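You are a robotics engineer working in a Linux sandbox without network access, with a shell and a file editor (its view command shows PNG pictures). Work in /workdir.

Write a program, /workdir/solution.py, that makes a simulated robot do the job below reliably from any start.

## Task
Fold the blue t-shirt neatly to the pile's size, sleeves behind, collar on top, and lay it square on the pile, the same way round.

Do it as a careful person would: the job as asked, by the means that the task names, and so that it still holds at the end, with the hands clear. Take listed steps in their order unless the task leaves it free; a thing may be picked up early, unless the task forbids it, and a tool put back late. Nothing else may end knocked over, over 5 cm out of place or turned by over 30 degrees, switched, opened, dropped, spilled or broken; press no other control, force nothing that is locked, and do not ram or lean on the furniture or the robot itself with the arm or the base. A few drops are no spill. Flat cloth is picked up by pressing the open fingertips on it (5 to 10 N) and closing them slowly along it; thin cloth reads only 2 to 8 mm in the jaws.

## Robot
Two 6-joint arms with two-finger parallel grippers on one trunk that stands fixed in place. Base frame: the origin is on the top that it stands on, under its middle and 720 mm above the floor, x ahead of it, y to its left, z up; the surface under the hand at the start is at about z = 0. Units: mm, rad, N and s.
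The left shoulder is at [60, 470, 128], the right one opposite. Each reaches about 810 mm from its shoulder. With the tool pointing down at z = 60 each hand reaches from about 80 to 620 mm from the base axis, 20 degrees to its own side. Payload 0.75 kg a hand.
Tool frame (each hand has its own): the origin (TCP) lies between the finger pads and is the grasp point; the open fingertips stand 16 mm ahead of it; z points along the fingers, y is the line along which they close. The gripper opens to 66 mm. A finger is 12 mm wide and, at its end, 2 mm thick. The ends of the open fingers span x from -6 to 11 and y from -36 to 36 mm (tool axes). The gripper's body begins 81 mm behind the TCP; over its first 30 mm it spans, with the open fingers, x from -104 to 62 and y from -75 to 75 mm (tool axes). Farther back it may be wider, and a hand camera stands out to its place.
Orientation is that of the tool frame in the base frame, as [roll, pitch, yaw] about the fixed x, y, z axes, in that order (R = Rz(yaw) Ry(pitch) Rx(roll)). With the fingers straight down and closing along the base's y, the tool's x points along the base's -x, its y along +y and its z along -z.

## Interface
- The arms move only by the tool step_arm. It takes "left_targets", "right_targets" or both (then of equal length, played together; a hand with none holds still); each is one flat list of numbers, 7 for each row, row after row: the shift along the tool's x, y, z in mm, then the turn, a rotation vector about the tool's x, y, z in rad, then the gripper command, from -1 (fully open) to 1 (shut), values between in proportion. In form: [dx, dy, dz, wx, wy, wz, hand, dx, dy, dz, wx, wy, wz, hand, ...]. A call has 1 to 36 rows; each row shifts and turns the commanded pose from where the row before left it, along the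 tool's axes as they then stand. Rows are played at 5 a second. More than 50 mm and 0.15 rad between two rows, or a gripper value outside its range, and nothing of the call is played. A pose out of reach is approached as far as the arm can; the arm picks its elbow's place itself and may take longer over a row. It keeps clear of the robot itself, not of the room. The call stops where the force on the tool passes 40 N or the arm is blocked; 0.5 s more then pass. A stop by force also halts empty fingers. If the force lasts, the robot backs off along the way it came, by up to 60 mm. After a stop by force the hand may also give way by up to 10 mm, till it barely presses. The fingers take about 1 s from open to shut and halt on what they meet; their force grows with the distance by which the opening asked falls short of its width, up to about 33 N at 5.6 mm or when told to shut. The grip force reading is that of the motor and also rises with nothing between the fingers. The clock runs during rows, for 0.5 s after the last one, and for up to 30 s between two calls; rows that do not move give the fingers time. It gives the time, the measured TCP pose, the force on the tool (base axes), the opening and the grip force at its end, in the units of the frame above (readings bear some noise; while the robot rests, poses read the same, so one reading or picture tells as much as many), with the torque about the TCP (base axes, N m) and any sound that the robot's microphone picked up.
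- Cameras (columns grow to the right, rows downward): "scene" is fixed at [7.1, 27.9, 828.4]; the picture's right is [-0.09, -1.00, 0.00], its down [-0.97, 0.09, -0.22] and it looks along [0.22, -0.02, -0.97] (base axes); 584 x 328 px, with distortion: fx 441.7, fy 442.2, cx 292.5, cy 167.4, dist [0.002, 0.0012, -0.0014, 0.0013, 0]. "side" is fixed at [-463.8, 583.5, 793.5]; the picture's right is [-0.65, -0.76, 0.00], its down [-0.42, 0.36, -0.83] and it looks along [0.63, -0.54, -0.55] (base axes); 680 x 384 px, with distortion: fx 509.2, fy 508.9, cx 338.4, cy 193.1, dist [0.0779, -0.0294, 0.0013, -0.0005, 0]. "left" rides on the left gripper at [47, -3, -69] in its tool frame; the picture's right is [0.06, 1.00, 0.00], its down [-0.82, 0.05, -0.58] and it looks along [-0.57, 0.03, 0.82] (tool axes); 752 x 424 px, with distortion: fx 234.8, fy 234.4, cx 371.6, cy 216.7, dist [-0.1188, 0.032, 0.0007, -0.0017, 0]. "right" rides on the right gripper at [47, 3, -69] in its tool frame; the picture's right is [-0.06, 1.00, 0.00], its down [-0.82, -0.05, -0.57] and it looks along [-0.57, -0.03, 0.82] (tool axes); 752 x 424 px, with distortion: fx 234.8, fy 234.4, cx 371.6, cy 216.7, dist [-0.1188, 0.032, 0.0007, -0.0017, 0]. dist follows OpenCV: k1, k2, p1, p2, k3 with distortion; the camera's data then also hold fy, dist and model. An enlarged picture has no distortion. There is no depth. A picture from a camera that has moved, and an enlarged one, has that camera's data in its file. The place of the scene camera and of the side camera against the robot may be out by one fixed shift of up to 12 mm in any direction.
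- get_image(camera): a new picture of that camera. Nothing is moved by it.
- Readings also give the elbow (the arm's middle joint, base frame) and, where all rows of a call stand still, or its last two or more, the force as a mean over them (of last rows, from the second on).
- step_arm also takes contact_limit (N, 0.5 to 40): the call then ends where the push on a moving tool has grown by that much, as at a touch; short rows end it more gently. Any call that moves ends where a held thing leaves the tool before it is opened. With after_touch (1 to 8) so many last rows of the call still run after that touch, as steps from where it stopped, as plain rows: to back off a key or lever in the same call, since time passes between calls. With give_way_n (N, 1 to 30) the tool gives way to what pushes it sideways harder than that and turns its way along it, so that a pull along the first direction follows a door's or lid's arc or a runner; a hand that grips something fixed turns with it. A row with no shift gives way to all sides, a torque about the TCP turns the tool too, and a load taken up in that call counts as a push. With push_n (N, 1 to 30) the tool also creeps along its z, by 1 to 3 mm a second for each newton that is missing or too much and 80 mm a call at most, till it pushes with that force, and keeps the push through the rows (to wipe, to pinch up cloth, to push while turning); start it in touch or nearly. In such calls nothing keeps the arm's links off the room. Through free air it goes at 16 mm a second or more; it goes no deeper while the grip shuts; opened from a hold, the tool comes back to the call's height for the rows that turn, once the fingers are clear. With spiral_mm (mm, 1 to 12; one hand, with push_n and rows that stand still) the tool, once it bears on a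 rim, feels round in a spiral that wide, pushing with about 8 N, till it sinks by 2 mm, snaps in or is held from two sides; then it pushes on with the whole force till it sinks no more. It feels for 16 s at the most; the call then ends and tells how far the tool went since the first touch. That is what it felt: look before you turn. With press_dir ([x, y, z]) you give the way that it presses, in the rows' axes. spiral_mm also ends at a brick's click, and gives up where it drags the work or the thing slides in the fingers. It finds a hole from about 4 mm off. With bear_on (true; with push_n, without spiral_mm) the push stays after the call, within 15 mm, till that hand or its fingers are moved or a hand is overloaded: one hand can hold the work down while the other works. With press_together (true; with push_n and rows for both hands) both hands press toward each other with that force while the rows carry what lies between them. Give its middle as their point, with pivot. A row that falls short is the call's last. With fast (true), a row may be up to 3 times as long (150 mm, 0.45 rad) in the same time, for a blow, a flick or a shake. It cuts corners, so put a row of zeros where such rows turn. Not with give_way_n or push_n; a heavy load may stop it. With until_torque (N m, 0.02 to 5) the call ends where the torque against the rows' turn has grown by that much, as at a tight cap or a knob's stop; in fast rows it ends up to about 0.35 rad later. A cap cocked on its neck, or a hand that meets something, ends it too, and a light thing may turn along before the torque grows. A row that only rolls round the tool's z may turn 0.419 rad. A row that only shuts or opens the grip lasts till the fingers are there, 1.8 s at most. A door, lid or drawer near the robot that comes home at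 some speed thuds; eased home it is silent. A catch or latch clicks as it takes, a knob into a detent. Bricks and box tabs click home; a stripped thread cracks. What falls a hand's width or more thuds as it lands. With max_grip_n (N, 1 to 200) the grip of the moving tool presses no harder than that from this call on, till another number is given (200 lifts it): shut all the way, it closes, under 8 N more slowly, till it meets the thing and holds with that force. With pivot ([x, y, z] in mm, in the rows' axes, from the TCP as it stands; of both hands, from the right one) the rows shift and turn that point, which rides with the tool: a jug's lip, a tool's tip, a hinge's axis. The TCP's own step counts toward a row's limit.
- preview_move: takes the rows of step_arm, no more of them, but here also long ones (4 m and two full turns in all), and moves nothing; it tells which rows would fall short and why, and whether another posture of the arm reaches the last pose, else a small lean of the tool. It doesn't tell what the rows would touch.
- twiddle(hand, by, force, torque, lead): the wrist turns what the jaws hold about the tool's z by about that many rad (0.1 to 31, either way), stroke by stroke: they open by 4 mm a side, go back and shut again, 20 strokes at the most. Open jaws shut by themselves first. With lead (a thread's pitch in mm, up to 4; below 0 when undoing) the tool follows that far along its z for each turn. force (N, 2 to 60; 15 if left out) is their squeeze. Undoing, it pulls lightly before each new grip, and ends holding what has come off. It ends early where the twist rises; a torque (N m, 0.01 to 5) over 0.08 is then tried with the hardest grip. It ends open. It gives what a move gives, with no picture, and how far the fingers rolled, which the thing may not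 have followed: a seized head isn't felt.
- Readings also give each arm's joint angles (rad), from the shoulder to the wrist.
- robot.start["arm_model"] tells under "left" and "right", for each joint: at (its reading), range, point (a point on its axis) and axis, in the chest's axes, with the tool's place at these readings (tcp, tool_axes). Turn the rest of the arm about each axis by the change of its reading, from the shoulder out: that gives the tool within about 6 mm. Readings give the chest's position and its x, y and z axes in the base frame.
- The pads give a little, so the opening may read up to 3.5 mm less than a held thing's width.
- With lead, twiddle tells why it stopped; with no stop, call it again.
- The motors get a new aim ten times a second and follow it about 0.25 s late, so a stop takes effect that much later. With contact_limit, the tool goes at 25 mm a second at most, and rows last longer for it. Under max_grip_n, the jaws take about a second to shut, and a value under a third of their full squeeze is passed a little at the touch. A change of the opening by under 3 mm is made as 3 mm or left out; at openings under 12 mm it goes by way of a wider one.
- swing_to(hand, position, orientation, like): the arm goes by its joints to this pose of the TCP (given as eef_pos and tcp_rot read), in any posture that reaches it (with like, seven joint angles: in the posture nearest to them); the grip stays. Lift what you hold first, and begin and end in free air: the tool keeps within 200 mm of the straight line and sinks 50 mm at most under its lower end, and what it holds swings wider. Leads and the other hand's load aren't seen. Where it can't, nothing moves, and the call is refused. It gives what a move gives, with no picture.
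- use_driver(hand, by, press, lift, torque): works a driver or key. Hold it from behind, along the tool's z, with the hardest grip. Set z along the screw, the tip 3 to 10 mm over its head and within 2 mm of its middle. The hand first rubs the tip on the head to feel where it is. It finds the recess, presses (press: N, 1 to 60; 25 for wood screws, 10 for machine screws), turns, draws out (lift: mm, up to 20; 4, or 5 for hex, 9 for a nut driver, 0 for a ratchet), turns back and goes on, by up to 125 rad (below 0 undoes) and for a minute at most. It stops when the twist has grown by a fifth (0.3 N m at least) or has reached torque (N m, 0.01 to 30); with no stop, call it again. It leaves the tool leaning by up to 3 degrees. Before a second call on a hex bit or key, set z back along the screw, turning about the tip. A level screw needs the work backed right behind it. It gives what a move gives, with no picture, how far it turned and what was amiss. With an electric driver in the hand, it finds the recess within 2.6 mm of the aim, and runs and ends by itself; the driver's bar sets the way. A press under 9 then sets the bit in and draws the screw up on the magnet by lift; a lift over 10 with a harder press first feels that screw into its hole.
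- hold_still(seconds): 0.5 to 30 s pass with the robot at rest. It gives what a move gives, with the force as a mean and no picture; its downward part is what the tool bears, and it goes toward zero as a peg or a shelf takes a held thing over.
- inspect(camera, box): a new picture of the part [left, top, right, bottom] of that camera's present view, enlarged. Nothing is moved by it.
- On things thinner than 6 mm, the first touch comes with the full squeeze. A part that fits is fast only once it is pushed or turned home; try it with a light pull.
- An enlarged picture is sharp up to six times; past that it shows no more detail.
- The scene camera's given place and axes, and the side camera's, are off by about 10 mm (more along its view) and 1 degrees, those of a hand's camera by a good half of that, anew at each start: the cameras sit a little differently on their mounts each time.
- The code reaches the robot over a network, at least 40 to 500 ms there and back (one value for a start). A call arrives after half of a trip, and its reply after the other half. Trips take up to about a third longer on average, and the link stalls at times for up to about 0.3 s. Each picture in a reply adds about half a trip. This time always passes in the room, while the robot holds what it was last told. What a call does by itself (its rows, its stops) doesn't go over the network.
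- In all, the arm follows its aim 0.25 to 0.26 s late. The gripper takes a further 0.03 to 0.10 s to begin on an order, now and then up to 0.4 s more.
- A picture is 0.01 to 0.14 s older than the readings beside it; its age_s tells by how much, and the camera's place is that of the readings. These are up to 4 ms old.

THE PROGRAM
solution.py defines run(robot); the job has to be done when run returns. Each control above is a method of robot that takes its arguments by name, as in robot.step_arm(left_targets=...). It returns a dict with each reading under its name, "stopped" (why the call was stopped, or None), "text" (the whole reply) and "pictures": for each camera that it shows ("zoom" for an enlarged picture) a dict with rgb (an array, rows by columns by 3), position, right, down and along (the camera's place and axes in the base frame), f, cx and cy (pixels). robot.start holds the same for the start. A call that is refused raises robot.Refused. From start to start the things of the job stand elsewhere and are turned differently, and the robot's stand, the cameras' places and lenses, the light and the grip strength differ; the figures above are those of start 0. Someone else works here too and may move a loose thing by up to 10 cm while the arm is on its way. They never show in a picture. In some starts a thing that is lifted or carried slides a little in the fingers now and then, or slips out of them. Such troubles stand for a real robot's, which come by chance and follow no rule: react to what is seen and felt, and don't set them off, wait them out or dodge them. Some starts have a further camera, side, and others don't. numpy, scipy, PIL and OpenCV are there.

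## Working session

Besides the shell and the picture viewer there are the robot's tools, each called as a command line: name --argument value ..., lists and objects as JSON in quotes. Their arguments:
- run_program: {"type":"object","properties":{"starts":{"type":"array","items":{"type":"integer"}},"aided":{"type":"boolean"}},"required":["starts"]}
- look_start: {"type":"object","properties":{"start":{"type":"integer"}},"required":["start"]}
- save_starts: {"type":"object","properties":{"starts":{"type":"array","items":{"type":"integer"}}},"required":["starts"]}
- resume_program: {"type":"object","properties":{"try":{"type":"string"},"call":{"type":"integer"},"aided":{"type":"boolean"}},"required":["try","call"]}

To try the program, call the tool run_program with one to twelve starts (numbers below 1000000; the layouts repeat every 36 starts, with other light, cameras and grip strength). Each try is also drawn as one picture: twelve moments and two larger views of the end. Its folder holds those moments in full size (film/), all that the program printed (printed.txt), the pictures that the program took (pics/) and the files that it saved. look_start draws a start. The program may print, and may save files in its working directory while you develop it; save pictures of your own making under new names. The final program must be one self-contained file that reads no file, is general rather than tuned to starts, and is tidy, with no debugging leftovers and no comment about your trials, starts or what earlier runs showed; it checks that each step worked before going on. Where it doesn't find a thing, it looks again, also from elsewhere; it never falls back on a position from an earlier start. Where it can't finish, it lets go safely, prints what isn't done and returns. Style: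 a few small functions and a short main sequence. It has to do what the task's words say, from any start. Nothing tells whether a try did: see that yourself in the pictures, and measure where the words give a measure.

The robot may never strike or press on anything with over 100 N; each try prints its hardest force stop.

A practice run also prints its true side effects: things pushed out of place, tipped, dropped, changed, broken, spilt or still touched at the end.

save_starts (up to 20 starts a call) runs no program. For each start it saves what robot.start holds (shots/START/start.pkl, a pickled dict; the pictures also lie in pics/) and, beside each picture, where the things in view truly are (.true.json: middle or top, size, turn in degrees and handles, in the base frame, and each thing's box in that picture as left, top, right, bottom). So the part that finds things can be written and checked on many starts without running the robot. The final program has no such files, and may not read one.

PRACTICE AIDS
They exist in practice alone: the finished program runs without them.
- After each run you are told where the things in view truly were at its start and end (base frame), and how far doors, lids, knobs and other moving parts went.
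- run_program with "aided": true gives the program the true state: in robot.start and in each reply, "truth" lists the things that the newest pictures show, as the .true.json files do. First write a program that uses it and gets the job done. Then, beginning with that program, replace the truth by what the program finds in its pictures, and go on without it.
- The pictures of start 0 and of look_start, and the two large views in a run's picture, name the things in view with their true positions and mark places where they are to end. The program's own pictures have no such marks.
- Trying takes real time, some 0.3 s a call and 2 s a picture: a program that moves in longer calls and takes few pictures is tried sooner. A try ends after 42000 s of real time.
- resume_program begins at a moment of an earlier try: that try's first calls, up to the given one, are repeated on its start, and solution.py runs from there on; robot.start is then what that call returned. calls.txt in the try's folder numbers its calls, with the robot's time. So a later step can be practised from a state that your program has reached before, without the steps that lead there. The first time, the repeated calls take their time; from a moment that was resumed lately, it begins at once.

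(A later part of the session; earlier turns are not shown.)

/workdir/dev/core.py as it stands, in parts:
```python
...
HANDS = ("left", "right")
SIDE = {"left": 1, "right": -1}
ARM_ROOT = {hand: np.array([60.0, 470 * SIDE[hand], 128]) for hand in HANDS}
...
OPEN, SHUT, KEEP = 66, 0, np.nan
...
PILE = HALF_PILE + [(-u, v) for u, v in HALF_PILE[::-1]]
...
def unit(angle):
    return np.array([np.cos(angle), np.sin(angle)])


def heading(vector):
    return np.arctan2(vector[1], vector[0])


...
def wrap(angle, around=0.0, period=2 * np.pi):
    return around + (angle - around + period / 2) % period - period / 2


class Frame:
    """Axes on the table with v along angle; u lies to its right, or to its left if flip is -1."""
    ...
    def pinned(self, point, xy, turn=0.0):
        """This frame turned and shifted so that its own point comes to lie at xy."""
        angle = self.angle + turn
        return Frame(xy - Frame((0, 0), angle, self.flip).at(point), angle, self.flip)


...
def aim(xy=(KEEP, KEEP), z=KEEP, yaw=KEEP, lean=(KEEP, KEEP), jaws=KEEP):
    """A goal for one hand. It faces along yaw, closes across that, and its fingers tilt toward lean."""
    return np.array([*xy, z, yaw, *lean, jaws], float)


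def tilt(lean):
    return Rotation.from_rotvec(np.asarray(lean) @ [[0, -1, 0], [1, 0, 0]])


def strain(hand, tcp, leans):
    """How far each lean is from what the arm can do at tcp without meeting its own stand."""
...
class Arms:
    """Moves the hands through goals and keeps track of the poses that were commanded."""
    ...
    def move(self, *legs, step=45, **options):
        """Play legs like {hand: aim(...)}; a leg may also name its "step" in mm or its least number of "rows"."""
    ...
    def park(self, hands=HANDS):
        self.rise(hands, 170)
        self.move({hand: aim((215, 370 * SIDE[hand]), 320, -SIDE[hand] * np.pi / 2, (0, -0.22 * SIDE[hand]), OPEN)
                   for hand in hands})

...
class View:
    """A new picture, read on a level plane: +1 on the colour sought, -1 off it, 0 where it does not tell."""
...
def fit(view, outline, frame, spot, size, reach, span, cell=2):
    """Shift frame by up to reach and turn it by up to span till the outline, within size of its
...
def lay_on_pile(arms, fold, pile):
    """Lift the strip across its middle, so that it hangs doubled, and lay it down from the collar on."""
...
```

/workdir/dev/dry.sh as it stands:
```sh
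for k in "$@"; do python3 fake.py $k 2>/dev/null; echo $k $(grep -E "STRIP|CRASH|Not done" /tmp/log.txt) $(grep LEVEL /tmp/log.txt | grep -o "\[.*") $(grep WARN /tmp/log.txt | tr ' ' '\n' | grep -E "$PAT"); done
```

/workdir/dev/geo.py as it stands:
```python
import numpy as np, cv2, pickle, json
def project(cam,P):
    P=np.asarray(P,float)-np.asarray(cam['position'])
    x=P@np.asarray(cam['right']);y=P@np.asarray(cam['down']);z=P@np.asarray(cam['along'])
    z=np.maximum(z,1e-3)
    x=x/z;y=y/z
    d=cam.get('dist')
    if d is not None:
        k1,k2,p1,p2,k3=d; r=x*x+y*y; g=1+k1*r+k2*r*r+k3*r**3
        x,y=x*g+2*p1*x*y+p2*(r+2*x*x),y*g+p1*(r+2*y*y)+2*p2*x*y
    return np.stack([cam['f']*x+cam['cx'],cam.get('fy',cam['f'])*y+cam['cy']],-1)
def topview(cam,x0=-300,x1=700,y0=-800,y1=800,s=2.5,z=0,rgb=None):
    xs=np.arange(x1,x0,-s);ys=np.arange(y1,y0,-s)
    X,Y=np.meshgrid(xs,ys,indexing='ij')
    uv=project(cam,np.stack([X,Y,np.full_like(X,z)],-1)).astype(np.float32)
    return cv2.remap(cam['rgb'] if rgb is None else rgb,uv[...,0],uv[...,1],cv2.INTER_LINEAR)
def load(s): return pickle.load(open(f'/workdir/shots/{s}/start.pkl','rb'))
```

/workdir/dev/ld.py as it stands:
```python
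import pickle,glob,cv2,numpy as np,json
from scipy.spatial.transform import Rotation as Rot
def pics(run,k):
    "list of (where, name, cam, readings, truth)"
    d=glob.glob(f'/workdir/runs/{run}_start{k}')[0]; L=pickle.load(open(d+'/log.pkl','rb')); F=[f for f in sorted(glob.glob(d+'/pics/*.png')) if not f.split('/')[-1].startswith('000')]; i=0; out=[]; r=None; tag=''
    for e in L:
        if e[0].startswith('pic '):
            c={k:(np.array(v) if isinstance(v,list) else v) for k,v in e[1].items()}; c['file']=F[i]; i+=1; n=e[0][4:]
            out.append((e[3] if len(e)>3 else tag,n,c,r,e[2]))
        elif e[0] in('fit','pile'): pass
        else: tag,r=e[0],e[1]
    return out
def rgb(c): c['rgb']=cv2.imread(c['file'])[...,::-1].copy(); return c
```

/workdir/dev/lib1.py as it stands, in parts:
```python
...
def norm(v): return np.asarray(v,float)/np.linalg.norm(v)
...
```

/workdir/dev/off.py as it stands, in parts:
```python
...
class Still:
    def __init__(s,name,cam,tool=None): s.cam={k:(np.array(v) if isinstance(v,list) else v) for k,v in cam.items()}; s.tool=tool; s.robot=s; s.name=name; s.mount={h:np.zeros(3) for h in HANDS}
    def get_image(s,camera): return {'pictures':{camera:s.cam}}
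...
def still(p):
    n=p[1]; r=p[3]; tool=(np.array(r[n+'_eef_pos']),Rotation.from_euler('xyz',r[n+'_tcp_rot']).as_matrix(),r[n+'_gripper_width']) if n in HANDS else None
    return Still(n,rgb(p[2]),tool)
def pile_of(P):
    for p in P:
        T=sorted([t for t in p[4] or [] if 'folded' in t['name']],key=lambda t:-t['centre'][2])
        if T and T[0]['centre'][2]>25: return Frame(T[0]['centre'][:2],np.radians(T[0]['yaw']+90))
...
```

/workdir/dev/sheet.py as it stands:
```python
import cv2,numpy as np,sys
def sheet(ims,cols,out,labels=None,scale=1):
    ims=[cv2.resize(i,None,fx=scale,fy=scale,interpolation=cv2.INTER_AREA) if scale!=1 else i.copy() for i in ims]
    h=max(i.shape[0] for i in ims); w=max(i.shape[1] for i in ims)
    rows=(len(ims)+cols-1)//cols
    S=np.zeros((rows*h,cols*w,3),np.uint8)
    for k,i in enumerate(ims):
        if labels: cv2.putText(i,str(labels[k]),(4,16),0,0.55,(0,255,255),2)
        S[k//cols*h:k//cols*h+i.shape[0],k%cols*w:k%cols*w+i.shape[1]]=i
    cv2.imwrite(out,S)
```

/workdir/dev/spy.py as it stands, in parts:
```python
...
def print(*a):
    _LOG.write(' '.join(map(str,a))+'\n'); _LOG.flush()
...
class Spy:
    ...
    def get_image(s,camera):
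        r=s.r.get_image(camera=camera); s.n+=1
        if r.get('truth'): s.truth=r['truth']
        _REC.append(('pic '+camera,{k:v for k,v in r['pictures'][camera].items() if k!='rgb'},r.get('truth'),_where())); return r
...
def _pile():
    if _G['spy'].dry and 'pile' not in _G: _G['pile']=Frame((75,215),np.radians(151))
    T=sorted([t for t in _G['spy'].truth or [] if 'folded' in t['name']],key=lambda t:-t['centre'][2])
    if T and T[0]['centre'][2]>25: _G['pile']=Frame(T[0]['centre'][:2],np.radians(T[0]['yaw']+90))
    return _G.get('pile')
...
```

run_program --starts '[12,23,32,33,13,20,7,29,1,4,17,26]' --aided true

```text
start 12: the program ran to its end; ended at 22 s after 18 calls; force stops 0; side effects: none; picture: runs/018_start12/film.png
truly, at the start (base frame, mm): blue t-shirt middle [253.0, 76.0, 25.0], its own corners (two of the hem, then the upper outer ends) [[213.0, 73.0, 2.0], [270.0, 45.0, 39.0], [318.0, -13.0, 18.0], [164.0, 151.0, 1.0]], the middle of its top edge [385.0, 76.0, 5.0], 23% lying open; folded t-shirt middle [144.0, -208.0, 31.0], turned -112.0 degrees; folded t-shirt middle [153.0, -204.0, 10.0], turned -115.0 degrees
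truly, at the end (base frame, mm): blue t-shirt middle [253.0, 76.0, 25.0], its own corners (two of the hem, then the upper outer ends) [[213.0, 73.0, 2.0], [270.0, 45.0, 39.0], [318.0, -13.0, 18.0], [164.0, 151.0, 1.0]], the middle of its top edge [385.0, 76.0, 5.0], 23% lying open; folded t-shirt middle [144.0, -208.0, 31.0], turned -112.0 degrees; folded t-shirt middle [153.0, -204.0, 10.0], turned -115.0 degrees

start 23: the program ran to its end; ended at 155 s after 91 calls; force stops 0; side effects: none; picture: runs/018_start23/film.png
truly, at the start (base frame, mm): blue t-shirt middle [205.0, 48.0, 25.0], its own corners (two of the hem, then the upper outer ends) [[167.0, 62.0, 2.0], [208.0, 14.0, 39.0], [229.0, -58.0, 18.0], [152.0, 152.0, 1.0]], the middle of its top edge [326.0, -3.0, 5.0], 22% lying open; folded t-shirt middle [72.0, -210.0, 31.0], turned -106.0 degrees; folded t-shirt middle [81.0, -210.0, 10.0], turned -109.0 degrees
truly, at the end (base frame, mm): blue t-shirt middle [205.0, 48.0, 25.0], its own corners (two of the hem, then the upper outer ends) [[167.0, 62.0, 2.0], [208.0, 14.0, 39.0], [229.0, -58.0, 18.0], [152.0, 152.0, 1.0]], the middle of its top edge [326.0, -3.0, 5.0], 22% lying open; folded t-shirt middle [72.0, -210.0, 31.0], turned -106.0 degrees; folded t-shirt middle [81.0, -210.0, 10.0], turned -109.0 degrees

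start 32: the program ran to its end; ended at 147 s after 97 calls; force stops 0; side effects: none; picture: runs/018_start32/film.png
truly, at the start (base frame, mm): blue t-shirt middle [210.0, -68.0, 25.0], its own corners (two of the hem, then the upper outer ends) [[246.0, -87.0, 2.0], [213.0, -33.0, 39.0], [204.0, 41.0, 18.0], [247.0, -179.0, 1.0]], the middle of its top edge [99.0, 2.0, 5.0], 22% lying open; folded t-shirt middle [153.0, 180.0, 31.0], turned 81.0 degrees; folded t-shirt middle [143.0, 183.0, 10.0], turned 78.0 degrees
truly, at the end (base frame, mm): blue t-shirt middle [210.0, -68.0, 25.0], its own corners (two of the hem, then the upper outer ends) [[246.0, -87.0, 2.0], [213.0, -33.0, 39.0], [204.0, 41.0, 18.0], [247.0, -179.0, 1.0]], the middle of its top edge [99.0, 2.0, 5.0], 22% lying open; folded t-shirt middle [153.0, 180.0, 31.0], turned 81.0 degrees; folded t-shirt middle [143.0, 183.0, 10.0], turned 78.0 degrees

start 33: the program ran to its end; ended at 150 s after 96 calls; force stops 0; side effects: none; picture: runs/018_start33/film.png
truly, at the start (base frame, mm): blue t-shirt middle [159.0, -124.0, 25.0], its own corners (two of the hem, then the upper outer ends) [[199.0, -128.0, 2.0], [148.0, -90.0, 38.0], [113.0, -26.0, 16.0], [234.0, -213.0, 1.0]], the middle of its top edge [30.0, -100.0, 5.0], 22% lying open
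truly, at the end (base frame, mm): blue t-shirt middle [159.0, -124.0, 25.0], its own corners (two of the hem, then the upper outer ends) [[199.0, -128.0, 2.0], [148.0, -90.0, 38.0], [113.0, -26.0, 16.0], [234.0, -213.0, 1.0]], the middle of its top edge [30.0, -100.0, 5.0], 22% lying open; folded t-shirt middle [81.0, 218.0, 31.0], turned 62.0 degrees; folded t-shirt middle [72.0, 215.0, 10.0], turned 59.0 degrees

start 13: the program ran to its end; ended at 133 s after 97 calls; force stops 0; side effects: none; picture: runs/018_start13/film.png
truly, at the start (base frame, mm): blue t-shirt middle [146.0, 108.0, 25.0], its own corners (two of the hem, then the upper outer ends) [[107.0, 117.0, 2.0], [154.0, 74.0, 39.0], [183.0, 5.0, 18.0], [80.0, 205.0, 1.0]], the middle of its top edge [272.0, 72.0, 5.0], 23% lying open; folded t-shirt middle [201.0, -182.0, 31.0], turned -57.0 degrees; folded t-shirt middle [206.0, -177.0, 10.0], turned -60.0 degrees
truly, at the end (base frame, mm): blue t-shirt middle [146.0, 108.0, 25.0], its own corners (two of the hem, then the upper outer ends) [[107.0, 117.0, 2.0], [154.0, 74.0, 39.0], [183.0, 5.0, 18.0], [80.0, 205.0, 1.0]], the middle of its top edge [272.0, 72.0, 5.0], 23% lying open; folded t-shirt middle [201.0, -182.0, 31.0], turned -57.0 degrees; folded t-shirt middle [206.0, -177.0, 10.0], turned -60.0 degrees

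start 20: the program ran to its end; ended at 137 s after 97 calls; force stops 0; side effects: none; picture: runs/018_start20/film.png
truly, at the start (base frame, mm): blue t-shirt middle [230.0, -15.0, 25.0], its own corners (two of the hem, then the upper outer ends) [[266.0, -33.0, 2.0], [231.0, 20.0, 39.0], [221.0, 94.0, 18.0], [269.0, -125.0, 1.0]], the middle of its top edge [117.0, 52.0, 5.0], 23% lying open; folded t-shirt middle [230.0, 285.0, 31.0], turned 103.0 degrees; folded t-shirt middle [220.0, 273.0, 10.0], turned 101.0 degrees
truly, at the end (base frame, mm): blue t-shirt middle [230.0, -15.0, 25.0], its own corners (two of the hem, then the upper outer ends) [[266.0, -33.0, 2.0], [231.0, 20.0, 39.0], [221.0, 94.0, 18.0], [269.0, -125.0, 1.0]], the middle of its top edge [117.0, 52.0, 5.0], 23% lying open; folded t-shirt middle [230.0, 285.0, 31.0], turned 103.0 degrees; folded t-shirt middle [220.0, 273.0, 10.0], turned 101.0 degrees

start 7: the program ran to its end; ended at 145 s after 97 calls; force stops 0; side effects: none; picture: runs/018_start7/film.png
truly, at the start (base frame, mm): blue t-shirt middle [247.0, 34.0, 25.0], its own corners (two of the hem, then the upper outer ends) [[206.0, 35.0, 2.0], [260.0, 2.0, 39.0], [302.0, -60.0, 18.0], [164.0, 117.0, 1.0]], the middle of its top edge [377.0, 22.0, 5.0], 22% lying open; folded t-shirt middle [250.0, -294.0, 31.0], turned -67.0 degrees; folded t-shirt middle [258.0, -287.0, 10.0], turned -69.0 degrees
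truly, at the end (base frame, mm): blue t-shirt middle [247.0, 34.0, 25.0], its own corners (two of the hem, then the upper outer ends) [[206.0, 35.0, 2.0], [260.0, 2.0, 39.0], [302.0, -60.0, 18.0], [164.0, 117.0, 1.0]], the middle of its top edge [377.0, 22.0, 5.0], 22% lying open; folded t-shirt middle [250.0, -294.0, 31.0], turned -67.0 degrees; folded t-shirt middle [258.0, -287.0, 10.0], turned -69.0 degrees

start 29: the program ran to its end; ended at 139 s after 97 calls; force stops 0; side effects: none; picture: runs/018_start29/film.png
truly, at the start (base frame, mm): blue t-shirt middle [203.0, -7.0, 25.0], its own corners (two of the hem, then the upper outer ends) [[240.0, -23.0, 2.0], [202.0, 28.0, 39.0], [186.0, 101.0, 18.0], [249.0, -114.0, 1.0]], the middle of its top edge [86.0, 52.0, 5.0], 23% lying open; folded t-shirt middle [243.0, 286.0, 31.0], turned 114.0 degrees; folded t-shirt middle [235.0, 279.0, 10.0], turned 112.0 degrees
truly, at the end (base frame, mm): blue t-shirt middle [203.0, -7.0, 25.0], its own corners (two of the hem, then the upper outer ends) [[240.0, -23.0, 2.0], [202.0, 28.0, 39.0], [186.0, 101.0, 18.0], [249.0, -114.0, 1.0]], the middle of its top edge [86.0, 52.0, 5.0], 23% lying open; folded t-shirt middle [243.0, 286.0, 31.0], turned 114.0 degrees; folded t-shirt middle [235.0, 279.0, 10.0], turned 112.0 degrees

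start 1: the program ran to its end; ended at 141 s after 97 calls; force stops 0; side effects: none; picture: runs/018_start1/film.png
truly, at the start (base frame, mm): blue t-shirt middle [262.0, 71.0, 25.0], its own corners (two of the hem, then the upper outer ends) [[223.0, 80.0, 2.0], [270.0, 37.0, 39.0], [299.0, -32.0, 18.0], [197.0, 168.0, 1.0]], the middle of its top edge [388.0, 35.0, 5.0], 22% lying open; folded t-shirt middle [222.0, -250.0, 31.0], turned -65.0 degrees; folded t-shirt middle [229.0, -244.0, 10.0], turned -68.0 degrees
truly, at the end (base frame, mm): blue t-shirt middle [262.0, 71.0, 25.0], its own corners (two of the hem, then the upper outer ends) [[223.0, 80.0, 2.0], [270.0, 37.0, 39.0], [299.0, -32.0, 18.0], [197.0, 168.0, 1.0]], the middle of its top edge [388.0, 35.0, 5.0], 22% lying open; folded t-shirt middle [222.0, -250.0, 31.0], turned -65.0 degrees; folded t-shirt middle [229.0, -244.0, 10.0], turned -68.0 degrees

start 4: the program ran to its end; ended at 144 s after 97 calls; force stops 0; side effects: none; picture: runs/018_start4/film.png
truly, at the start (base frame, mm): blue t-shirt middle [202.0, -61.0, 25.0], its own corners (two of the hem, then the upper outer ends) [[240.0, -75.0, 2.0], [199.0, -27.0, 39.0], [178.0, 46.0, 18.0], [255.0, -166.0, 1.0]], the middle of its top edge [82.0, -9.0, 5.0], 22% lying open; folded t-shirt middle [163.0, 210.0, 31.0], turned 91.0 degrees
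truly, at the end (base frame, mm): blue t-shirt middle [202.0, -61.0, 25.0], its own corners (two of the hem, then the upper outer ends) [[240.0, -75.0, 2.0], [199.0, -27.0, 39.0], [178.0, 46.0, 18.0], [255.0, -166.0, 1.0]], the middle of its top edge [82.0, -9.0, 5.0], 22% lying open; folded t-shirt middle [163.0, 210.0, 31.0], turned 91.0 degrees; folded t-shirt middle [153.0, 206.0, 10.0], turned 88.0 degrees

start 17: the program ran to its end; ended at 153 s after 97 calls; force stops 0; side effects: none; picture: runs/018_start17/film.png
truly, at the start (base frame, mm): blue t-shirt middle [286.0, 87.0, 25.0], its own corners (two of the hem, then the upper outer ends) [[247.0, 96.0, 2.0], [293.0, 53.0, 39.0], [322.0, -16.0, 18.0], [221.0, 185.0, 1.0]], the middle of its top edge [412.0, 49.0, 5.0], 23% lying open; folded t-shirt middle [220.0, -252.0, 31.0], turned -56.0 degrees; folded t-shirt middle [225.0, -247.0, 10.0], turned -59.0 degrees
truly, at the end (base frame, mm): blue t-shirt middle [286.0, 87.0, 25.0], its own corners (two of the hem, then the upper outer ends) [[247.0, 96.0, 2.0], [293.0, 53.0, 39.0], [322.0, -16.0, 18.0], [221.0, 185.0, 1.0]], the middle of its top edge [412.0, 49.0, 5.0], 23% lying open; folded t-shirt middle [220.0, -252.0, 31.0], turned -56.0 degrees; folded t-shirt middle [225.0, -247.0, 10.0], turned -59.0 degrees

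start 26: the program ran to its end; ended at 172 s after 97 calls; force stops 0; side effects: none; picture: runs/018_start26/film.png
truly, at the start (base frame, mm): blue t-shirt middle [175.0, -92.0, 25.0], its own corners (two of the hem, then the upper outer ends) [[206.0, -119.0, 2.0], [185.0, -59.0, 39.0], [193.0, 16.0, 18.0], [186.0, -209.0, 1.0]], the middle of its top edge [82.0, 0.0, 5.0], 22% lying open; folded t-shirt middle [235.0, 181.0, 31.0], turned 83.0 degrees; folded t-shirt middle [225.0, 184.0, 10.0], turned 81.0 degrees
truly, at the end (base frame, mm): blue t-shirt middle [175.0, -92.0, 25.0], its own corners (two of the hem, then the upper outer ends) [[206.0, -119.0, 2.0], [185.0, -59.0, 39.0], [193.0, 16.0, 18.0], [186.0, -209.0, 1.0]], the middle of its top edge [82.0, 0.0, 5.0], 22% lying open; folded t-shirt middle [235.0, 181.0, 31.0], turned 83.0 degrees; folded t-shirt middle [225.0, 184.0, 10.0], turned 81.0 degrees
```

```bash
cd /workdir/runs; for k in 12 23 32 33 13 20 7 29 1 4 17 26; do echo "== $k" $(grep -E "Not done|CRASH" 018_start$k/log.txt); grep -E "FIT|truth|PILE|CUFFS" 018_start$k/log.txt | awk '/FIT/{printf "%s ",$2} /truth/{$1="";$2="";printf "%s; ",$0} /near|CUFFS/{print "\n     "$0}' | grep -v '^$' | cut -c1-260| sed 's/  */ /g' | grep -vE "^([0-9.]+ ){6}$"; done
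```

```text
== 12 Not done: the pile was not found
0.30 [-419.5 -261.3] 113; 0.20 [-286.9 -76.9] 119; 0.33 [ 63. -36.2] 19; 0.72 [ 8.3 16.3] 1; 0.22 [-12.3 -21.5] 173; 0.31 [ 81.4 -55.7] 17; 0.29 [-415.3 -250.8] 113; 0.21 [-247.3 -57.7] -64; 
== 23 Not done: an arm fell short of its goal
0.22 [-470.7 -165.3] 29; 0.22 [-547.9 143.3] -91; 0.39 [-1.3 -2.9] 3; 0.53 [-7.3 -3.4] 0; 0.56 [4.7 4.7] 0; 0.79 [4.2 0.7] 0; 0.57 [2.2 0.7] 0; 0.50 [5.2 4.7] 0; 0.46 [3.2 4.8] -3; 
 PILE near [2.7 2.7] turn 0.3
0.85 0.88 0.89 0.79 0.74 0.85 0.65 
 CUFFS [-2.3 2.9] [ 7.2 -7.8]
0.81 0.70 0.46 0.36 0.30 0.09 0.42 [ 6.7 10.7] -180; 0.39 [ -6.8 -165.3] -180; 0.36 [ -16.7 -162.9] 177; 0.39 [ 8.9 157. ] -180; 0.39 [ 8.9 157. ] 177; 
 PILE near [-3.9 -2.9] turn 170.3
== 32
0.42 [-50.9 -29.4] 87; 0.67 [7.8 8.4] 1; 0.29 [-429.1 -249.8] -1; 0.28 [-346.8 -242.5] -77; 0.62 [-28.5 19.7] 1; 0.66 [-18.1 15.9] 1; 0.50 [-18. 9.9] 1; 0.58 [-18.5 7.9] 1; 0.43 [-16.4 6. ] 4; 
 PILE near [-17.2 7.9] turn 0.5
0.81 0.83 0.80 0.70 0.82 0.88 0.79 
 CUFFS [10.9 -9. ] [15.1 -6.5]
0.65 0.56 0.24 0.47 0.32 0.15 0.63 [-29.3 19.8] 1; 0.66 [-18.1 15.9] 1; 0.49 [-18. 9.9] 1; 0.55 [-18.3 7.8] 3; 0.45 [-16.2 6. ] 3; 
 PILE near [-17.1 8. ] turn 0.6
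== 33 Not done: an arm fell short of its goal
0.43 [27.6 -9. ] -3; 0.75 [ 6.6 14.6] 2; 0.22 [-322.6 -411.3] -61; 0.26 [-180.4 -316.8] -152; 0.59 [-15.2 -16.2] -3; 0.66 [-15.9 -10. ] -3; 0.60 [-11.8 -8.2] -3; 0.65 [-5.7 -8.8] -3; 0.50 [-1.3 -3.1] -3; 
 PILE near [-6.6 -5.6] turn 3.6
0.89 0.86 0.82 0.70 0.82 0.87 0.75 
 CUFFS [ 7.1 -6.5] [6.3 0.6]
0.64 0.13 0.10 0.23 0.19 0.11 0.67 [-11.7 -21.3] -4; 0.72 [-12.8 -11. ] -4; 0.62 [-12.5 -7. ] -4; 0.65 [-4.9 -8. ] -4; 0.53 [-2.6 -4.2] -4; 
 PILE near [-7.6 -5.6] turn 3.4
== 13
0.26 [-462.6 132.3] -33; 0.28 [-415.7 137.6] -116; 0.50 [20.7 5.6] -2; 0.70 [23. 16.8] 1; 0.59 [3.1 8.4] 1; 0.82 [-2.5 0.6] -2; 0.62 [-6.4 -1.5] 1; 0.53 [-3.5 4.5] -2; 0.44 [-3.5 4.5] -2; 
 PILE near [-5. 1.5] turn 1.0
0.83 0.88 0.88 0.77 0.84 0.84 0.66 
 CUFFS [4.3 0.5] [-7.8 9.4]
0.60 0.51 0.47 0.33 0.29 0.16 0.62 [-1.1 5.6] 1; 0.82 [-2.8 -0.4] -2; 0.61 [-2.8 -0.4] -2; 0.51 [-4.1 3.5] -2; 0.45 [-2.1 5.5] -2; 
 PILE near [-2.4 2.5] turn 0.2
== 20
0.57 [28. 14.2] -3; 0.76 [-20.8 -1.2] 3; 0.24 [-606.2 16.8] -96; 0.19 [-401.8 -29.6] 73; 0.56 [31.5 -6.8] 3; 0.63 [ 21.5 -10.9] -0; 0.50 [ 19.5 -10.9] -0; 0.64 [19. 5.1] -0; 0.57 [14.9 3.3] -3; 
 PILE near [17.2 -3.8] turn -1.7
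0.84 0.62 0.85 0.73 0.90 0.88 0.75 
 CUFFS [-21.7 12.2] [4.6 2.6]
0.79 0.79 0.78 0.36 0.14 0.05 0.63 [29.2 -3.6] 1; 0.64 [ 23.6 -11.5] -2; 0.50 [ 21.6 -11.4] -2; 0.66 [18.2 2.6] -2; 0.54 [16.2 2.7] -2; 
 PILE near [18.9 -4.3] turn -2.0
== 7
0.25 [-591.4 55.2] 154; 0.29 [-486.6 -1.8] 66; 0.59 [-31.8 5.5] 3; 0.20 [-228.6 53.2] -83; 0.59 [-31.2 -6.5] 3; 0.82 [-19.8 -7.3] -3; 0.75 [-15.7 -5.5] -3; 0.40 [-19.5 -7.3] 0; 0.44 [-15.3 -3.5] -3; 
 PILE near [-15.5 -4.5] turn 0.1
0.83 0.87 0.86 0.78 0.74 0.73 0.67 
 CUFFS [13.1 -0.6] [ 0.2 -2.1]
0.75 0.69 0.62 0.57 0.50 0.18 0.63 [-31.3 -9.3] 3; 0.87 [-19.3 -8.2] -3; 0.69 [-15.2 -6.4] -3; 0.35 [-20.1 -8.2] -0; 0.44 [-16. -4.2] -0; 
 PILE near [-15.6 -5.3] turn -0.3
== 29
0.64 [ 5.9 13.7] -1; 0.65 [12.2 11.7] 2; 0.22 [-603. 161.9] -107; 0.25 [-409.5 96.2] -113; 0.60 [12.1 3.7] -1; 0.62 [ 8.8 -4.3] -1; 0.53 [ 8.8 -6.3] -1; 0.59 [7.4 5.7] -1; 0.49 [7.4 5.7] -1; 
 PILE near [ 8.1 -0.3] turn -0.5
0.84 0.80 0.87 0.72 0.80 0.85 0.69 
 CUFFS [-8. 11.2] [ 3.4 -2.7]
0.76 0.77 0.55 0.17 0.08 0.04 0.57 [8.1 3.7] -1; 0.63 [ 8.8 -4.3] -1; 0.47 [ 8.8 -6.3] -1; 0.58 [7.4 7.7] -1; 0.51 [7.4 5.7] -1; 
 PILE near [ 8.1 -0.3] turn -0.5
== 1
0.29 [-526.2 101.9] 155; 0.22 [-405.6 3. ] 150; 0.52 [-40.5 14.2] -7; 0.72 [-7.6 -3.1] 1; 0.62 [-35.6 -2.4] -2; 0.79 [-23.9 -7.6] -7; 0.66 [-19.7 -6.1] -7; 0.51 [-23.6 -12.1] -4; 0.41 [-20.9 -6.4] -7; 
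 PILE near [-20.3 -6.3] turn -0.4
0.89 0.88 0.86 0.77 0.65 0.54 0.69 
 CUFFS [17.5 5.5] [-6.4 5.5]
0.76 0.76 0.53 0.61 0.62 0.60 0.65 [-36.3 -6.2] -0; 0.79 [-24. -9.5] -6; 0.65 [-17.7 -8.4] -9; 0.50 [-22.9 -12.7] -6; 0.40 [-20.3 -6.9] -6; 
 PILE near [-19. -7.7] turn -0.9
== 4
0.48 [ 9.3 -10. ] 4; 0.68 [-21. -26.5] 2; 0.26 [-480.1 -162.4] 85; 0.19 [-327.7 -188.5] 171; 0.60 [ -5.9 -13.3] 4; 0.65 [-10.2 -9.5] 1; 0.52 [-6.3 -7.4] 1; 0.55 [-2.3 -5.4] 1; 0.42 [-4.4 -3.4] 1; 
 PILE near [-5.3 -5.4] turn 0.7
0.80 0.80 0.84 0.71 0.88 0.87 0.78 
 CUFFS [ 7.2 -1.8] [ 0.5 -0.3]
0.78 0.57 0.30 0.29 0.21 0.05 0.61 [ -4.9 -13.4] 3; 0.64 [-9.8 -9.5] 0; 0.50 [-5.8 -7.5] 0; 0.57 [-2.6 -5.5] 0; 0.42 [-4.6 -3.5] 0; 
 PILE near [-5.2 -5.5] turn 0.4
== 17
0.28 [-508.8 179.1] -34; 0.28 [-390. 95.] -31; 0.71 [-5.4 -3.2] 3; 0.71 [-2. 8.9] 3; 0.62 [-1.3 -7. ] 3; 0.88 [-1. -5.1] -0; 0.73 [ 1. -3.2] -0; 0.60 [ 2. -1.2] -0; 0.50 [ 2. -1.2] -0; 
 PILE near [ 1.5 -2.2] turn 0.3
0.85 0.88 0.87 0.78 0.85 0.84 0.77 
 CUFFS [0.6 1. ] [-3. 2.1]
0.74 0.34 0.09 0.62 0.61 0.44 0.63 [-2.5 -2.4] 3; 0.88 [-0.9 -4.5] 0; 0.71 [-0.9 -4.5] 0; 0.59 [ 3.4 -2.5] 0; 0.47 [1.6 1.6] -3; 
 PILE near [ 0.4 -1.4] turn 0.9
== 26
0.60 [-2.9 15.2] 2; 0.66 [-14.7 10.9] 2; 0.19 [-389.2 -145.4] 98; 0.27 [-309.4 -138. ] 93; 0.59 [13.4 7.7] 2; 0.66 [10.9 1.7] 2; 0.52 [ 9. -0.4] 2; 0.62 [10. 7.6] 2; 0.35 [10.1 5.6] 2; 
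 PILE near [9.5 2.6] turn 0.4
0.84 0.84 0.88 0.74 0.89 0.85 0.75 
 CUFFS [-13.5 4.7] [-0.1 -4. ]
0.63 0.22 0.14 0.06 0.07 0.04 0.66 [9.5 6.6] 0; 0.52 [11. 2.6] 0; 0.54 [ 7.2 -1.6] 3; 0.62 [8.8 6.6] 0; 0.42 [8.8 6.6] 0; 
 PILE near [8. 2.5] turn 0.6
```

```bash
cd /workdir/dev
cat > exb.py <<'E'
def _setup(s): pass
def _run(s):
    a=Arms(s); a.park(); [s.get_image(camera=h) for h in HANDS]; P=_pile(); rng=np.random.default_rng(1); T=np.r_[P.origin,40]
    for h in HANDS:
        G=[]
        while len(G)<22:
            head=heading(T-ARM_ROOT[h]); near=P.origin[1]*SIDE[h]>0
            lean=unit(rng.uniform(-np.pi,np.pi))*rng.uniform(0,.7) if near else unit(head+rng.uniform(-.9,.9))*rng.uniform(.1,.9)
            yaw=head+rng.uniform(-2.2,2.2); R=tilt(lean)*Rotation.from_euler('yz',[np.pi,yaw]); ray=R.apply([-np.sin(.19),0,np.cos(.19)])
            tcp=T-ray*rng.uniform(290,360)-R.apply([47,0,-69])
            if ray[2]>-.68 or tcp[2]<140 or tcp[0]<130 or tcp[0]>400 or strain(h,tcp,lean[None])[0]>0 or np.linalg.norm((tcp-ARM_ROOT[h])[:2])<190: continue
            if abs(wrap(yaw-heading(tcp-ARM_ROOT[h])))>2.4 or (tcp-R.apply([0,0,200]))[0]<90 or (not near and tcp[1]*SIDE[h]<-230): continue
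            G.append(aim(tcp[:2],tcp[2],yaw,lean,OPEN))
        G.sort(key=lambda g:g[3])
        if not near: a.move({('left' if h=='right' else 'right'):aim((260,-560*SIDE[h]),300,0,(0,0))})
        for g in G:
            a.move({h:g}); s.get_image(camera=h)
        a.park([h]); a.park()
E
cat core.py spy.py exb.py > ../solution.py; PAT=. bash dry.sh 1 7 20 32 17 26
```

```text
1 WARN
7 WARN
20 WARN
32 WARN
17 WARN
26 WARN /basel:-19
```

run_program --starts '[1,7,20,32,17,26,13,29]' --aided true

```text
start 1: the program ran to its end; ended at 94 s after 96 calls; force stops 0; side effects: none; picture: runs/019_start1/film.png
truly, at the start (base frame, mm): blue t-shirt middle [262.0, 71.0, 25.0], its own corners (two of the hem, then the upper outer ends) [[223.0, 80.0, 2.0], [270.0, 37.0, 39.0], [299.0, -32.0, 18.0], [197.0, 168.0, 1.0]], the middle of its top edge [388.0, 35.0, 5.0], 22% lying open; folded t-shirt middle [222.0, -250.0, 31.0], turned -65.0 degrees; folded t-shirt middle [229.0, -244.0, 10.0], turned -68.0 degrees
truly, at the end (base frame, mm): blue t-shirt middle [262.0, 71.0, 25.0], its own corners (two of the hem, then the upper outer ends) [[223.0, 80.0, 2.0], [270.0, 37.0, 39.0], [299.0, -32.0, 18.0], [197.0, 168.0, 1.0]], the middle of its top edge [388.0, 35.0, 5.0], 22% lying open; folded t-shirt middle [222.0, -250.0, 31.0], turned -65.0 degrees; folded t-shirt middle [229.0, -244.0, 10.0], turned -68.0 degrees

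start 7: the program ran to its end; ended at 95 s after 96 calls; force stops 0; side effects: none; picture: runs/019_start7/film.png
truly, at the start (base frame, mm): blue t-shirt middle [247.0, 34.0, 25.0], its own corners (two of the hem, then the upper outer ends) [[206.0, 35.0, 2.0], [260.0, 2.0, 39.0], [302.0, -60.0, 18.0], [164.0, 117.0, 1.0]], the middle of its top edge [377.0, 22.0, 5.0], 22% lying open; folded t-shirt middle [250.0, -294.0, 31.0], turned -67.0 degrees; folded t-shirt middle [258.0, -287.0, 10.0], turned -69.0 degrees
truly, at the end (base frame, mm): blue t-shirt middle [247.0, 34.0, 25.0], its own corners (two of the hem, then the upper outer ends) [[206.0, 35.0, 2.0], [260.0, 2.0, 39.0], [302.0, -60.0, 18.0], [164.0, 117.0, 1.0]], the middle of its top edge [377.0, 22.0, 5.0], 22% lying open; folded t-shirt middle [250.0, -294.0, 31.0], turned -67.0 degrees; folded t-shirt middle [258.0, -287.0, 10.0], turned -69.0 degrees

start 20: the program ran to its end; ended at 86 s after 96 calls; force stops 0; side effects: none; picture: runs/019_start20/film.png
truly, at the start (base frame, mm): blue t-shirt middle [230.0, -15.0, 25.0], its own corners (two of the hem, then the upper outer ends) [[266.0, -33.0, 2.0], [231.0, 20.0, 39.0], [221.0, 94.0, 18.0], [269.0, -125.0, 1.0]], the middle of its top edge [117.0, 52.0, 5.0], 23% lying open; folded t-shirt middle [230.0, 285.0, 31.0], turned 103.0 degrees; folded t-shirt middle [220.0, 273.0, 10.0], turned 101.0 degrees
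truly, at the end (base frame, mm): blue t-shirt middle [230.0, -15.0, 25.0], its own corners (two of the hem, then the upper outer ends) [[266.0, -33.0, 2.0], [231.0, 20.0, 39.0], [221.0, 94.0, 18.0], [269.0, -125.0, 1.0]], the middle of its top edge [117.0, 52.0, 5.0], 23% lying open; folded t-shirt middle [230.0, 285.0, 31.0], turned 103.0 degrees; folded t-shirt middle [220.0, 273.0, 10.0], turned 101.0 degrees

start 32: the program ran to its end; ended at 98 s after 96 calls; force stops 0; side effects: none; picture: runs/019_start32/film.png
truly, at the start (base frame, mm): blue t-shirt middle [210.0, -68.0, 25.0], its own corners (two of the hem, then the upper outer ends) [[246.0, -87.0, 2.0], [213.0, -33.0, 39.0], [204.0, 41.0, 18.0], [247.0, -179.0, 1.0]], the middle of its top edge [99.0, 2.0, 5.0], 22% lying open; folded t-shirt middle [153.0, 180.0, 31.0], turned 81.0 degrees; folded t-shirt middle [143.0, 183.0, 10.0], turned 78.0 degrees
truly, at the end (base frame, mm): blue t-shirt middle [210.0, -68.0, 25.0], its own corners (two of the hem, then the upper outer ends) [[246.0, -87.0, 2.0], [213.0, -33.0, 39.0], [204.0, 41.0, 18.0], [247.0, -179.0, 1.0]], the middle of its top edge [99.0, 2.0, 5.0], 22% lying open; folded t-shirt middle [153.0, 180.0, 31.0], turned 81.0 degrees; folded t-shirt middle [143.0, 183.0, 10.0], turned 78.0 degrees

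start 17: the program ran to its end; ended at 105 s after 96 calls; force stops 0; side effects: none; picture: runs/019_start17/film.png
truly, at the start (base frame, mm): blue t-shirt middle [286.0, 87.0, 25.0], its own corners (two of the hem, then the upper outer ends) [[247.0, 96.0, 2.0], [293.0, 53.0, 39.0], [322.0, -16.0, 18.0], [221.0, 185.0, 1.0]], the middle of its top edge [412.0, 49.0, 5.0], 23% lying open; folded t-shirt middle [220.0, -252.0, 31.0], turned -56.0 degrees; folded t-shirt middle [225.0, -247.0, 10.0], turned -59.0 degrees
truly, at the end (base frame, mm): blue t-shirt middle [286.0, 87.0, 25.0], its own corners (two of the hem, then the upper outer ends) [[247.0, 96.0, 2.0], [293.0, 53.0, 39.0], [322.0, -16.0, 18.0], [221.0, 185.0, 1.0]], the middle of its top edge [412.0, 49.0, 5.0], 23% lying open; folded t-shirt middle [220.0, -252.0, 31.0], turned -56.0 degrees; folded t-shirt middle [225.0, -247.0, 10.0], turned -59.0 degrees

start 26: the program ran to its end; ended at 126 s after 96 calls; force stops 0; side effects: none; picture: runs/019_start26/film.png
truly, at the start (base frame, mm): blue t-shirt middle [175.0, -92.0, 25.0], its own corners (two of the hem, then the upper outer ends) [[206.0, -119.0, 2.0], [185.0, -59.0, 39.0], [193.0, 16.0, 18.0], [186.0, -209.0, 1.0]], the middle of its top edge [82.0, 0.0, 5.0], 22% lying open; folded t-shirt middle [235.0, 181.0, 31.0], turned 83.0 degrees; folded t-shirt middle [225.0, 184.0, 10.0], turned 81.0 degrees
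truly, at the end (base frame, mm): blue t-shirt middle [175.0, -92.0, 25.0], its own corners (two of the hem, then the upper outer ends) [[206.0, -119.0, 2.0], [185.0, -59.0, 39.0], [193.0, 16.0, 18.0], [186.0, -209.0, 1.0]], the middle of its top edge [82.0, 0.0, 5.0], 22% lying open; folded t-shirt middle [235.0, 181.0, 31.0], turned 83.0 degrees; folded t-shirt middle [225.0, 184.0, 10.0], turned 81.0 degrees

start 13: the program ran to its end; ended at 84 s after 96 calls; force stops 0; side effects: none; picture: runs/019_start13/film.png
truly, at the start (base frame, mm): blue t-shirt middle [146.0, 108.0, 25.0], its own corners (two of the hem, then the upper outer ends) [[107.0, 117.0, 2.0], [154.0, 74.0, 39.0], [183.0, 5.0, 18.0], [80.0, 205.0, 1.0]], the middle of its top edge [272.0, 72.0, 5.0], 23% lying open; folded t-shirt middle [201.0, -182.0, 31.0], turned -57.0 degrees; folded t-shirt middle [206.0, -177.0, 10.0], turned -60.0 degrees
truly, at the end (base frame, mm): blue t-shirt middle [146.0, 108.0, 25.0], its own corners (two of the hem, then the upper outer ends) [[107.0, 117.0, 2.0], [154.0, 74.0, 39.0], [183.0, 5.0, 18.0], [80.0, 205.0, 1.0]], the middle of its top edge [272.0, 72.0, 5.0], 23% lying open; folded t-shirt middle [201.0, -182.0, 31.0], turned -57.0 degrees; folded t-shirt middle [206.0, -177.0, 10.0], turned -60.0 degrees

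start 29: the program ran to its end; ended at 85 s after 96 calls; force stops 0; side effects: none; picture: runs/019_start29/film.png
truly, at the start (base frame, mm): blue t-shirt middle [203.0, -7.0, 25.0], its own corners (two of the hem, then the upper outer ends) [[240.0, -23.0, 2.0], [202.0, 28.0, 39.0], [186.0, 101.0, 18.0], [249.0, -114.0, 1.0]], the middle of its top edge [86.0, 52.0, 5.0], 23% lying open; folded t-shirt middle [243.0, 286.0, 31.0], turned 114.0 degrees; folded t-shirt middle [235.0, 279.0, 10.0], turned 112.0 degrees
truly, at the end (base frame, mm): blue t-shirt middle [203.0, -7.0, 25.0], its own corners (two of the hem, then the upper outer ends) [[240.0, -23.0, 2.0], [202.0, 28.0, 39.0], [186.0, 101.0, 18.0], [249.0, -114.0, 1.0]], the middle of its top edge [86.0, 52.0, 5.0], 23% lying open; folded t-shirt middle [243.0, 286.0, 31.0], turned 114.0 degrees; folded t-shirt middle [235.0, 279.0, 10.0], turned 112.0 degrees
```

```bash
cd /workdir/dev; python3 - <<'E'
s=open('off.py').read()
s=s.replace("s.mount={h:np.zeros(3) for h in HANDS}","s.mounts={h:[] for h in HANDS}")
open('off.py','w').write(s)
E
cat > k1.py <<'E'
from off import *
D={}
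for k in map(int,sys.argv[1:]):
    P=pics('019',k); F=pile_of(P); mounts={h:[] for h in HANDS}
    for p in P:
        S=still(p); S.mounts=mounts; View(S,p[1],pale,42)
    for p in P:
        S=still(p); S.mounts={h:[np.median(m,0)]*9 for h,m in mounts.items()}; V=View(S,p[1],pale,38)
        f,s=fit(V,PILE,F,(0,0),(170,190),90,.2,3); f=f.pinned((0,0),f.origin); 
        best=max((fit(V,PILE,f.pinned((0,0),f.origin,t),(0,0),(170,190),6,0,1) for t in np.arange(-.05,.051,.01)),key=lambda r:r[1])
        D.setdefault((k,p[1]),[]).append(dict(q=np.array(p[3][p[1]+'_joint angles']),C=V.camera['position'],tcp=S.tool[0],R=S.tool[1],o=best[0].origin,a=best[0].angle,s=best[1],Fo=F.origin,Fa=F.angle,mount=S.mounts[p[1]][0],file=p[2]['file'],force=p[3][p[1]+'_force'],moment=p[3][p[1]+'_moment']))
pickle.dump(D,open(f'/tmp/k1_{sys.argv[1]}.pkl','wb'))
E
python3 k1.py 1 7 20 32 & python3 k1.py 17 26 13 29; wait
cat > k2.py <<'E'
from off import *
D={}
for f in glob.glob('/tmp/k1_*.pkl'): D.update(pickle.load(open(f,'rb')))
def axes(model,q):
    R=Rotation.identity(); t=np.array([0,0,128.]); out=[]
    for at,p,a,x in zip(model['at'],model['point'],model['axis'],q):
        p,a=R.apply(p)+t,R.apply(a); out.append((p,a)); T=Rotation.from_rotvec(a*(x-at)); R=T*R; t=T.apply(t-p)+p
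    return out,R.apply(model['tcp'])+t
PTS=np.array([(70,85),(-70,85),(70,-90),(-70,-90),(0,-37)],float); PTS-=PTS.mean(0)
def sens(d,move):
    F=Frame(d['Fo'],d['Fa']); X=np.c_[F.at(PTS),[38]*5]; ray=X-d['C']; dl=move(X); e=(-dl+ray*(dl[:,2]/ray[:,2])[:,None])[:,:2]; r=X[:,:2]-F.origin
    return np.r_[e.mean(0),100*(r[:,0]*e[:,1]-r[:,1]*e[:,0]).sum()/(r**2).sum()]
if __name__=='__main__':
  for (k,h),L in sorted(D.items()):
    M=pickle.load(open(f'/workdir/shots/{k}/start.pkl','rb'))['arm_model'][h]; L=[d for d in L if d['s']>.38]
    y=np.concatenate([np.r_[d['o']-d['Fo'],100*wrap(d['a']-d['Fa'])] for d in L]); out=''
    Aj=np.vstack([np.transpose([sens(d,lambda X:np.cross(a,X-p)) for p,a in axes(M,d['q'])[0]]) for d in L])[:,[0,1,3,4,5,6]]*np.radians(1)
    At=np.vstack([np.transpose([sens(d,lambda X:np.cross(a,X-d['tcp'])*np.radians(1)) for a in d['R'].T]+[sens(d,lambda X:a+0*X)*3 for a in d['R'].T]) for d in L])
    Ab=np.vstack([np.transpose([sens(d,lambda X:np.cross(a,X-d['tcp'])*np.radians(1)) for a in np.eye(3)]+[sens(d,lambda X:a+0*X)*3 for a in np.eye(3)]) for d in L])
    for n,A,sd in(('joint',Aj,[2]*6),('tool',At,[3]*6),('base',Ab,[3]*6),('joint+cam',np.c_[Aj,At[:,:3]],[2]*6+[.7]*3)):
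        x=np.linalg.solve(A.T@A/9+np.diag(1/np.array(sd)**2.),A.T@y/9); r=(y-A@x).reshape(-1,3); out+=' | %s %.1f'%(n,np.sqrt((r[:,:2]**2).sum(1).mean()))+(' %.1f %s'%(r[:,2].std()*.573,x) if 'joint' ==n else '')
    print(k,h[0],len(L),'raw %.1f'%np.sqrt((y.reshape(-1,3)[:,:2]**2).sum(1).mean()),out,'fk',np.abs([axes(M,d['q'])[1]-d['tcp'] for d in L]).max().round(1))
E
python3 k2.py
```

```text
1 l 23 raw 19.4  | joint 2.7 0.3 [-0.   1.1 -1.9 -1.   2.9 -1.6] | tool 13.5 | base 5.4 | joint+cam 1.8 fk 1.1
1 r 23 raw 34.4  | joint 4.5 1.2 [ 0.1 -0.1  0.9 -4.1  0.6 -3.7] | tool 31.3 | base 7.9 | joint+cam 3.2 fk 0.6
7 l 15 raw 8.8  | joint 2.7 0.8 [ 0.3  1.5 -1.6 -1.7  0.3  0.3] | tool 5.7 | base 3.3 | joint+cam 1.4 fk 0.9
7 r 23 raw 31.5  | joint 4.4 1.3 [ 1.2 -1.3 -0.4 -4.3  1.1  2.4] | tool 28.5 | base 12.3 | joint+cam 4.1 fk 0.5
13 l 23 raw 19.2  | joint 3.8 0.5 [-0.5  1.8 -2.6  0.1  3.5 -0.3] | tool 14.4 | base 6.4 | joint+cam 2.7 fk 0.8
13 r 23 raw 7.1  | joint 1.6 0.6 [-0.7 -0.3 -0.5  0.7  1.3 -0.8] | tool 6.4 | base 2.2 | joint+cam 1.4 fk 0.6
17 l 22 raw 12.6  | joint 4.5 0.8 [-0.1  1.5 -2.3 -0.8  2.2 -2.1] | tool 8.9 | base 5.7 | joint+cam 2.1 fk 1.1
17 r 23 raw 8.6  | joint 3.4 0.8 [ 0.3  0.7  0.3 -0.7 -1.2  1.9] | tool 8.3 | base 4.1 | joint+cam 1.1 fk 0.5
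20 l 23 raw 29.0  | joint 2.8 0.7 [ 2.3  0.7  1.3  0.9 -4.5  2.3] | tool 27.8 | base 7.5 | joint+cam 2.7 fk 0.7
20 r 22 raw 11.9  | joint 2.4 1.0 [-1.4 -0.2 -0.3  3.5  1.4  2.1] | tool 11.1 | base 4.0 | joint+cam 2.0 fk 1.1
26 l 22 raw 12.7  | joint 2.4 0.7 [ 1.6  0.  -0.3 -1.1 -1.3  1.1] | tool 11.8 | base 4.7 | joint+cam 1.3 fk 0.6
26 r 21 raw 15.0  | joint 3.0 0.8 [ 0.4 -0.8  0.3 -2.4  0.2  0.1] | tool 13.5 | base 4.3 | joint+cam 2.4 fk 0.8
29 l 23 raw 15.2  | joint 5.1 1.4 [ 1.1 -1.2 -0.9 -0.7 -0.8  1.7] | tool 12.8 | base 6.7 | joint+cam 2.4 fk 0.5
29 r 23 raw 15.7  | joint 3.6 1.3 [-0.6  0.4 -1.2  1.   0.2  3. ] | tool 8.2 | base 3.7 | joint+cam 2.9 fk 0.8
32 l 23 raw 31.8  | joint 6.6 0.7 [ 0.1 -0.6  0.2 -3.2  2.   0.2] | tool 26.8 | base 11.3 | joint+cam 6.3 fk 0.8
32 r 19 raw 21.0  | joint 2.9 0.5 [-0.8  0.6 -1.   1.6  2.  -6.9] | tool 9.5 | base 8.1 | joint+cam 1.7 fk 1.2
```

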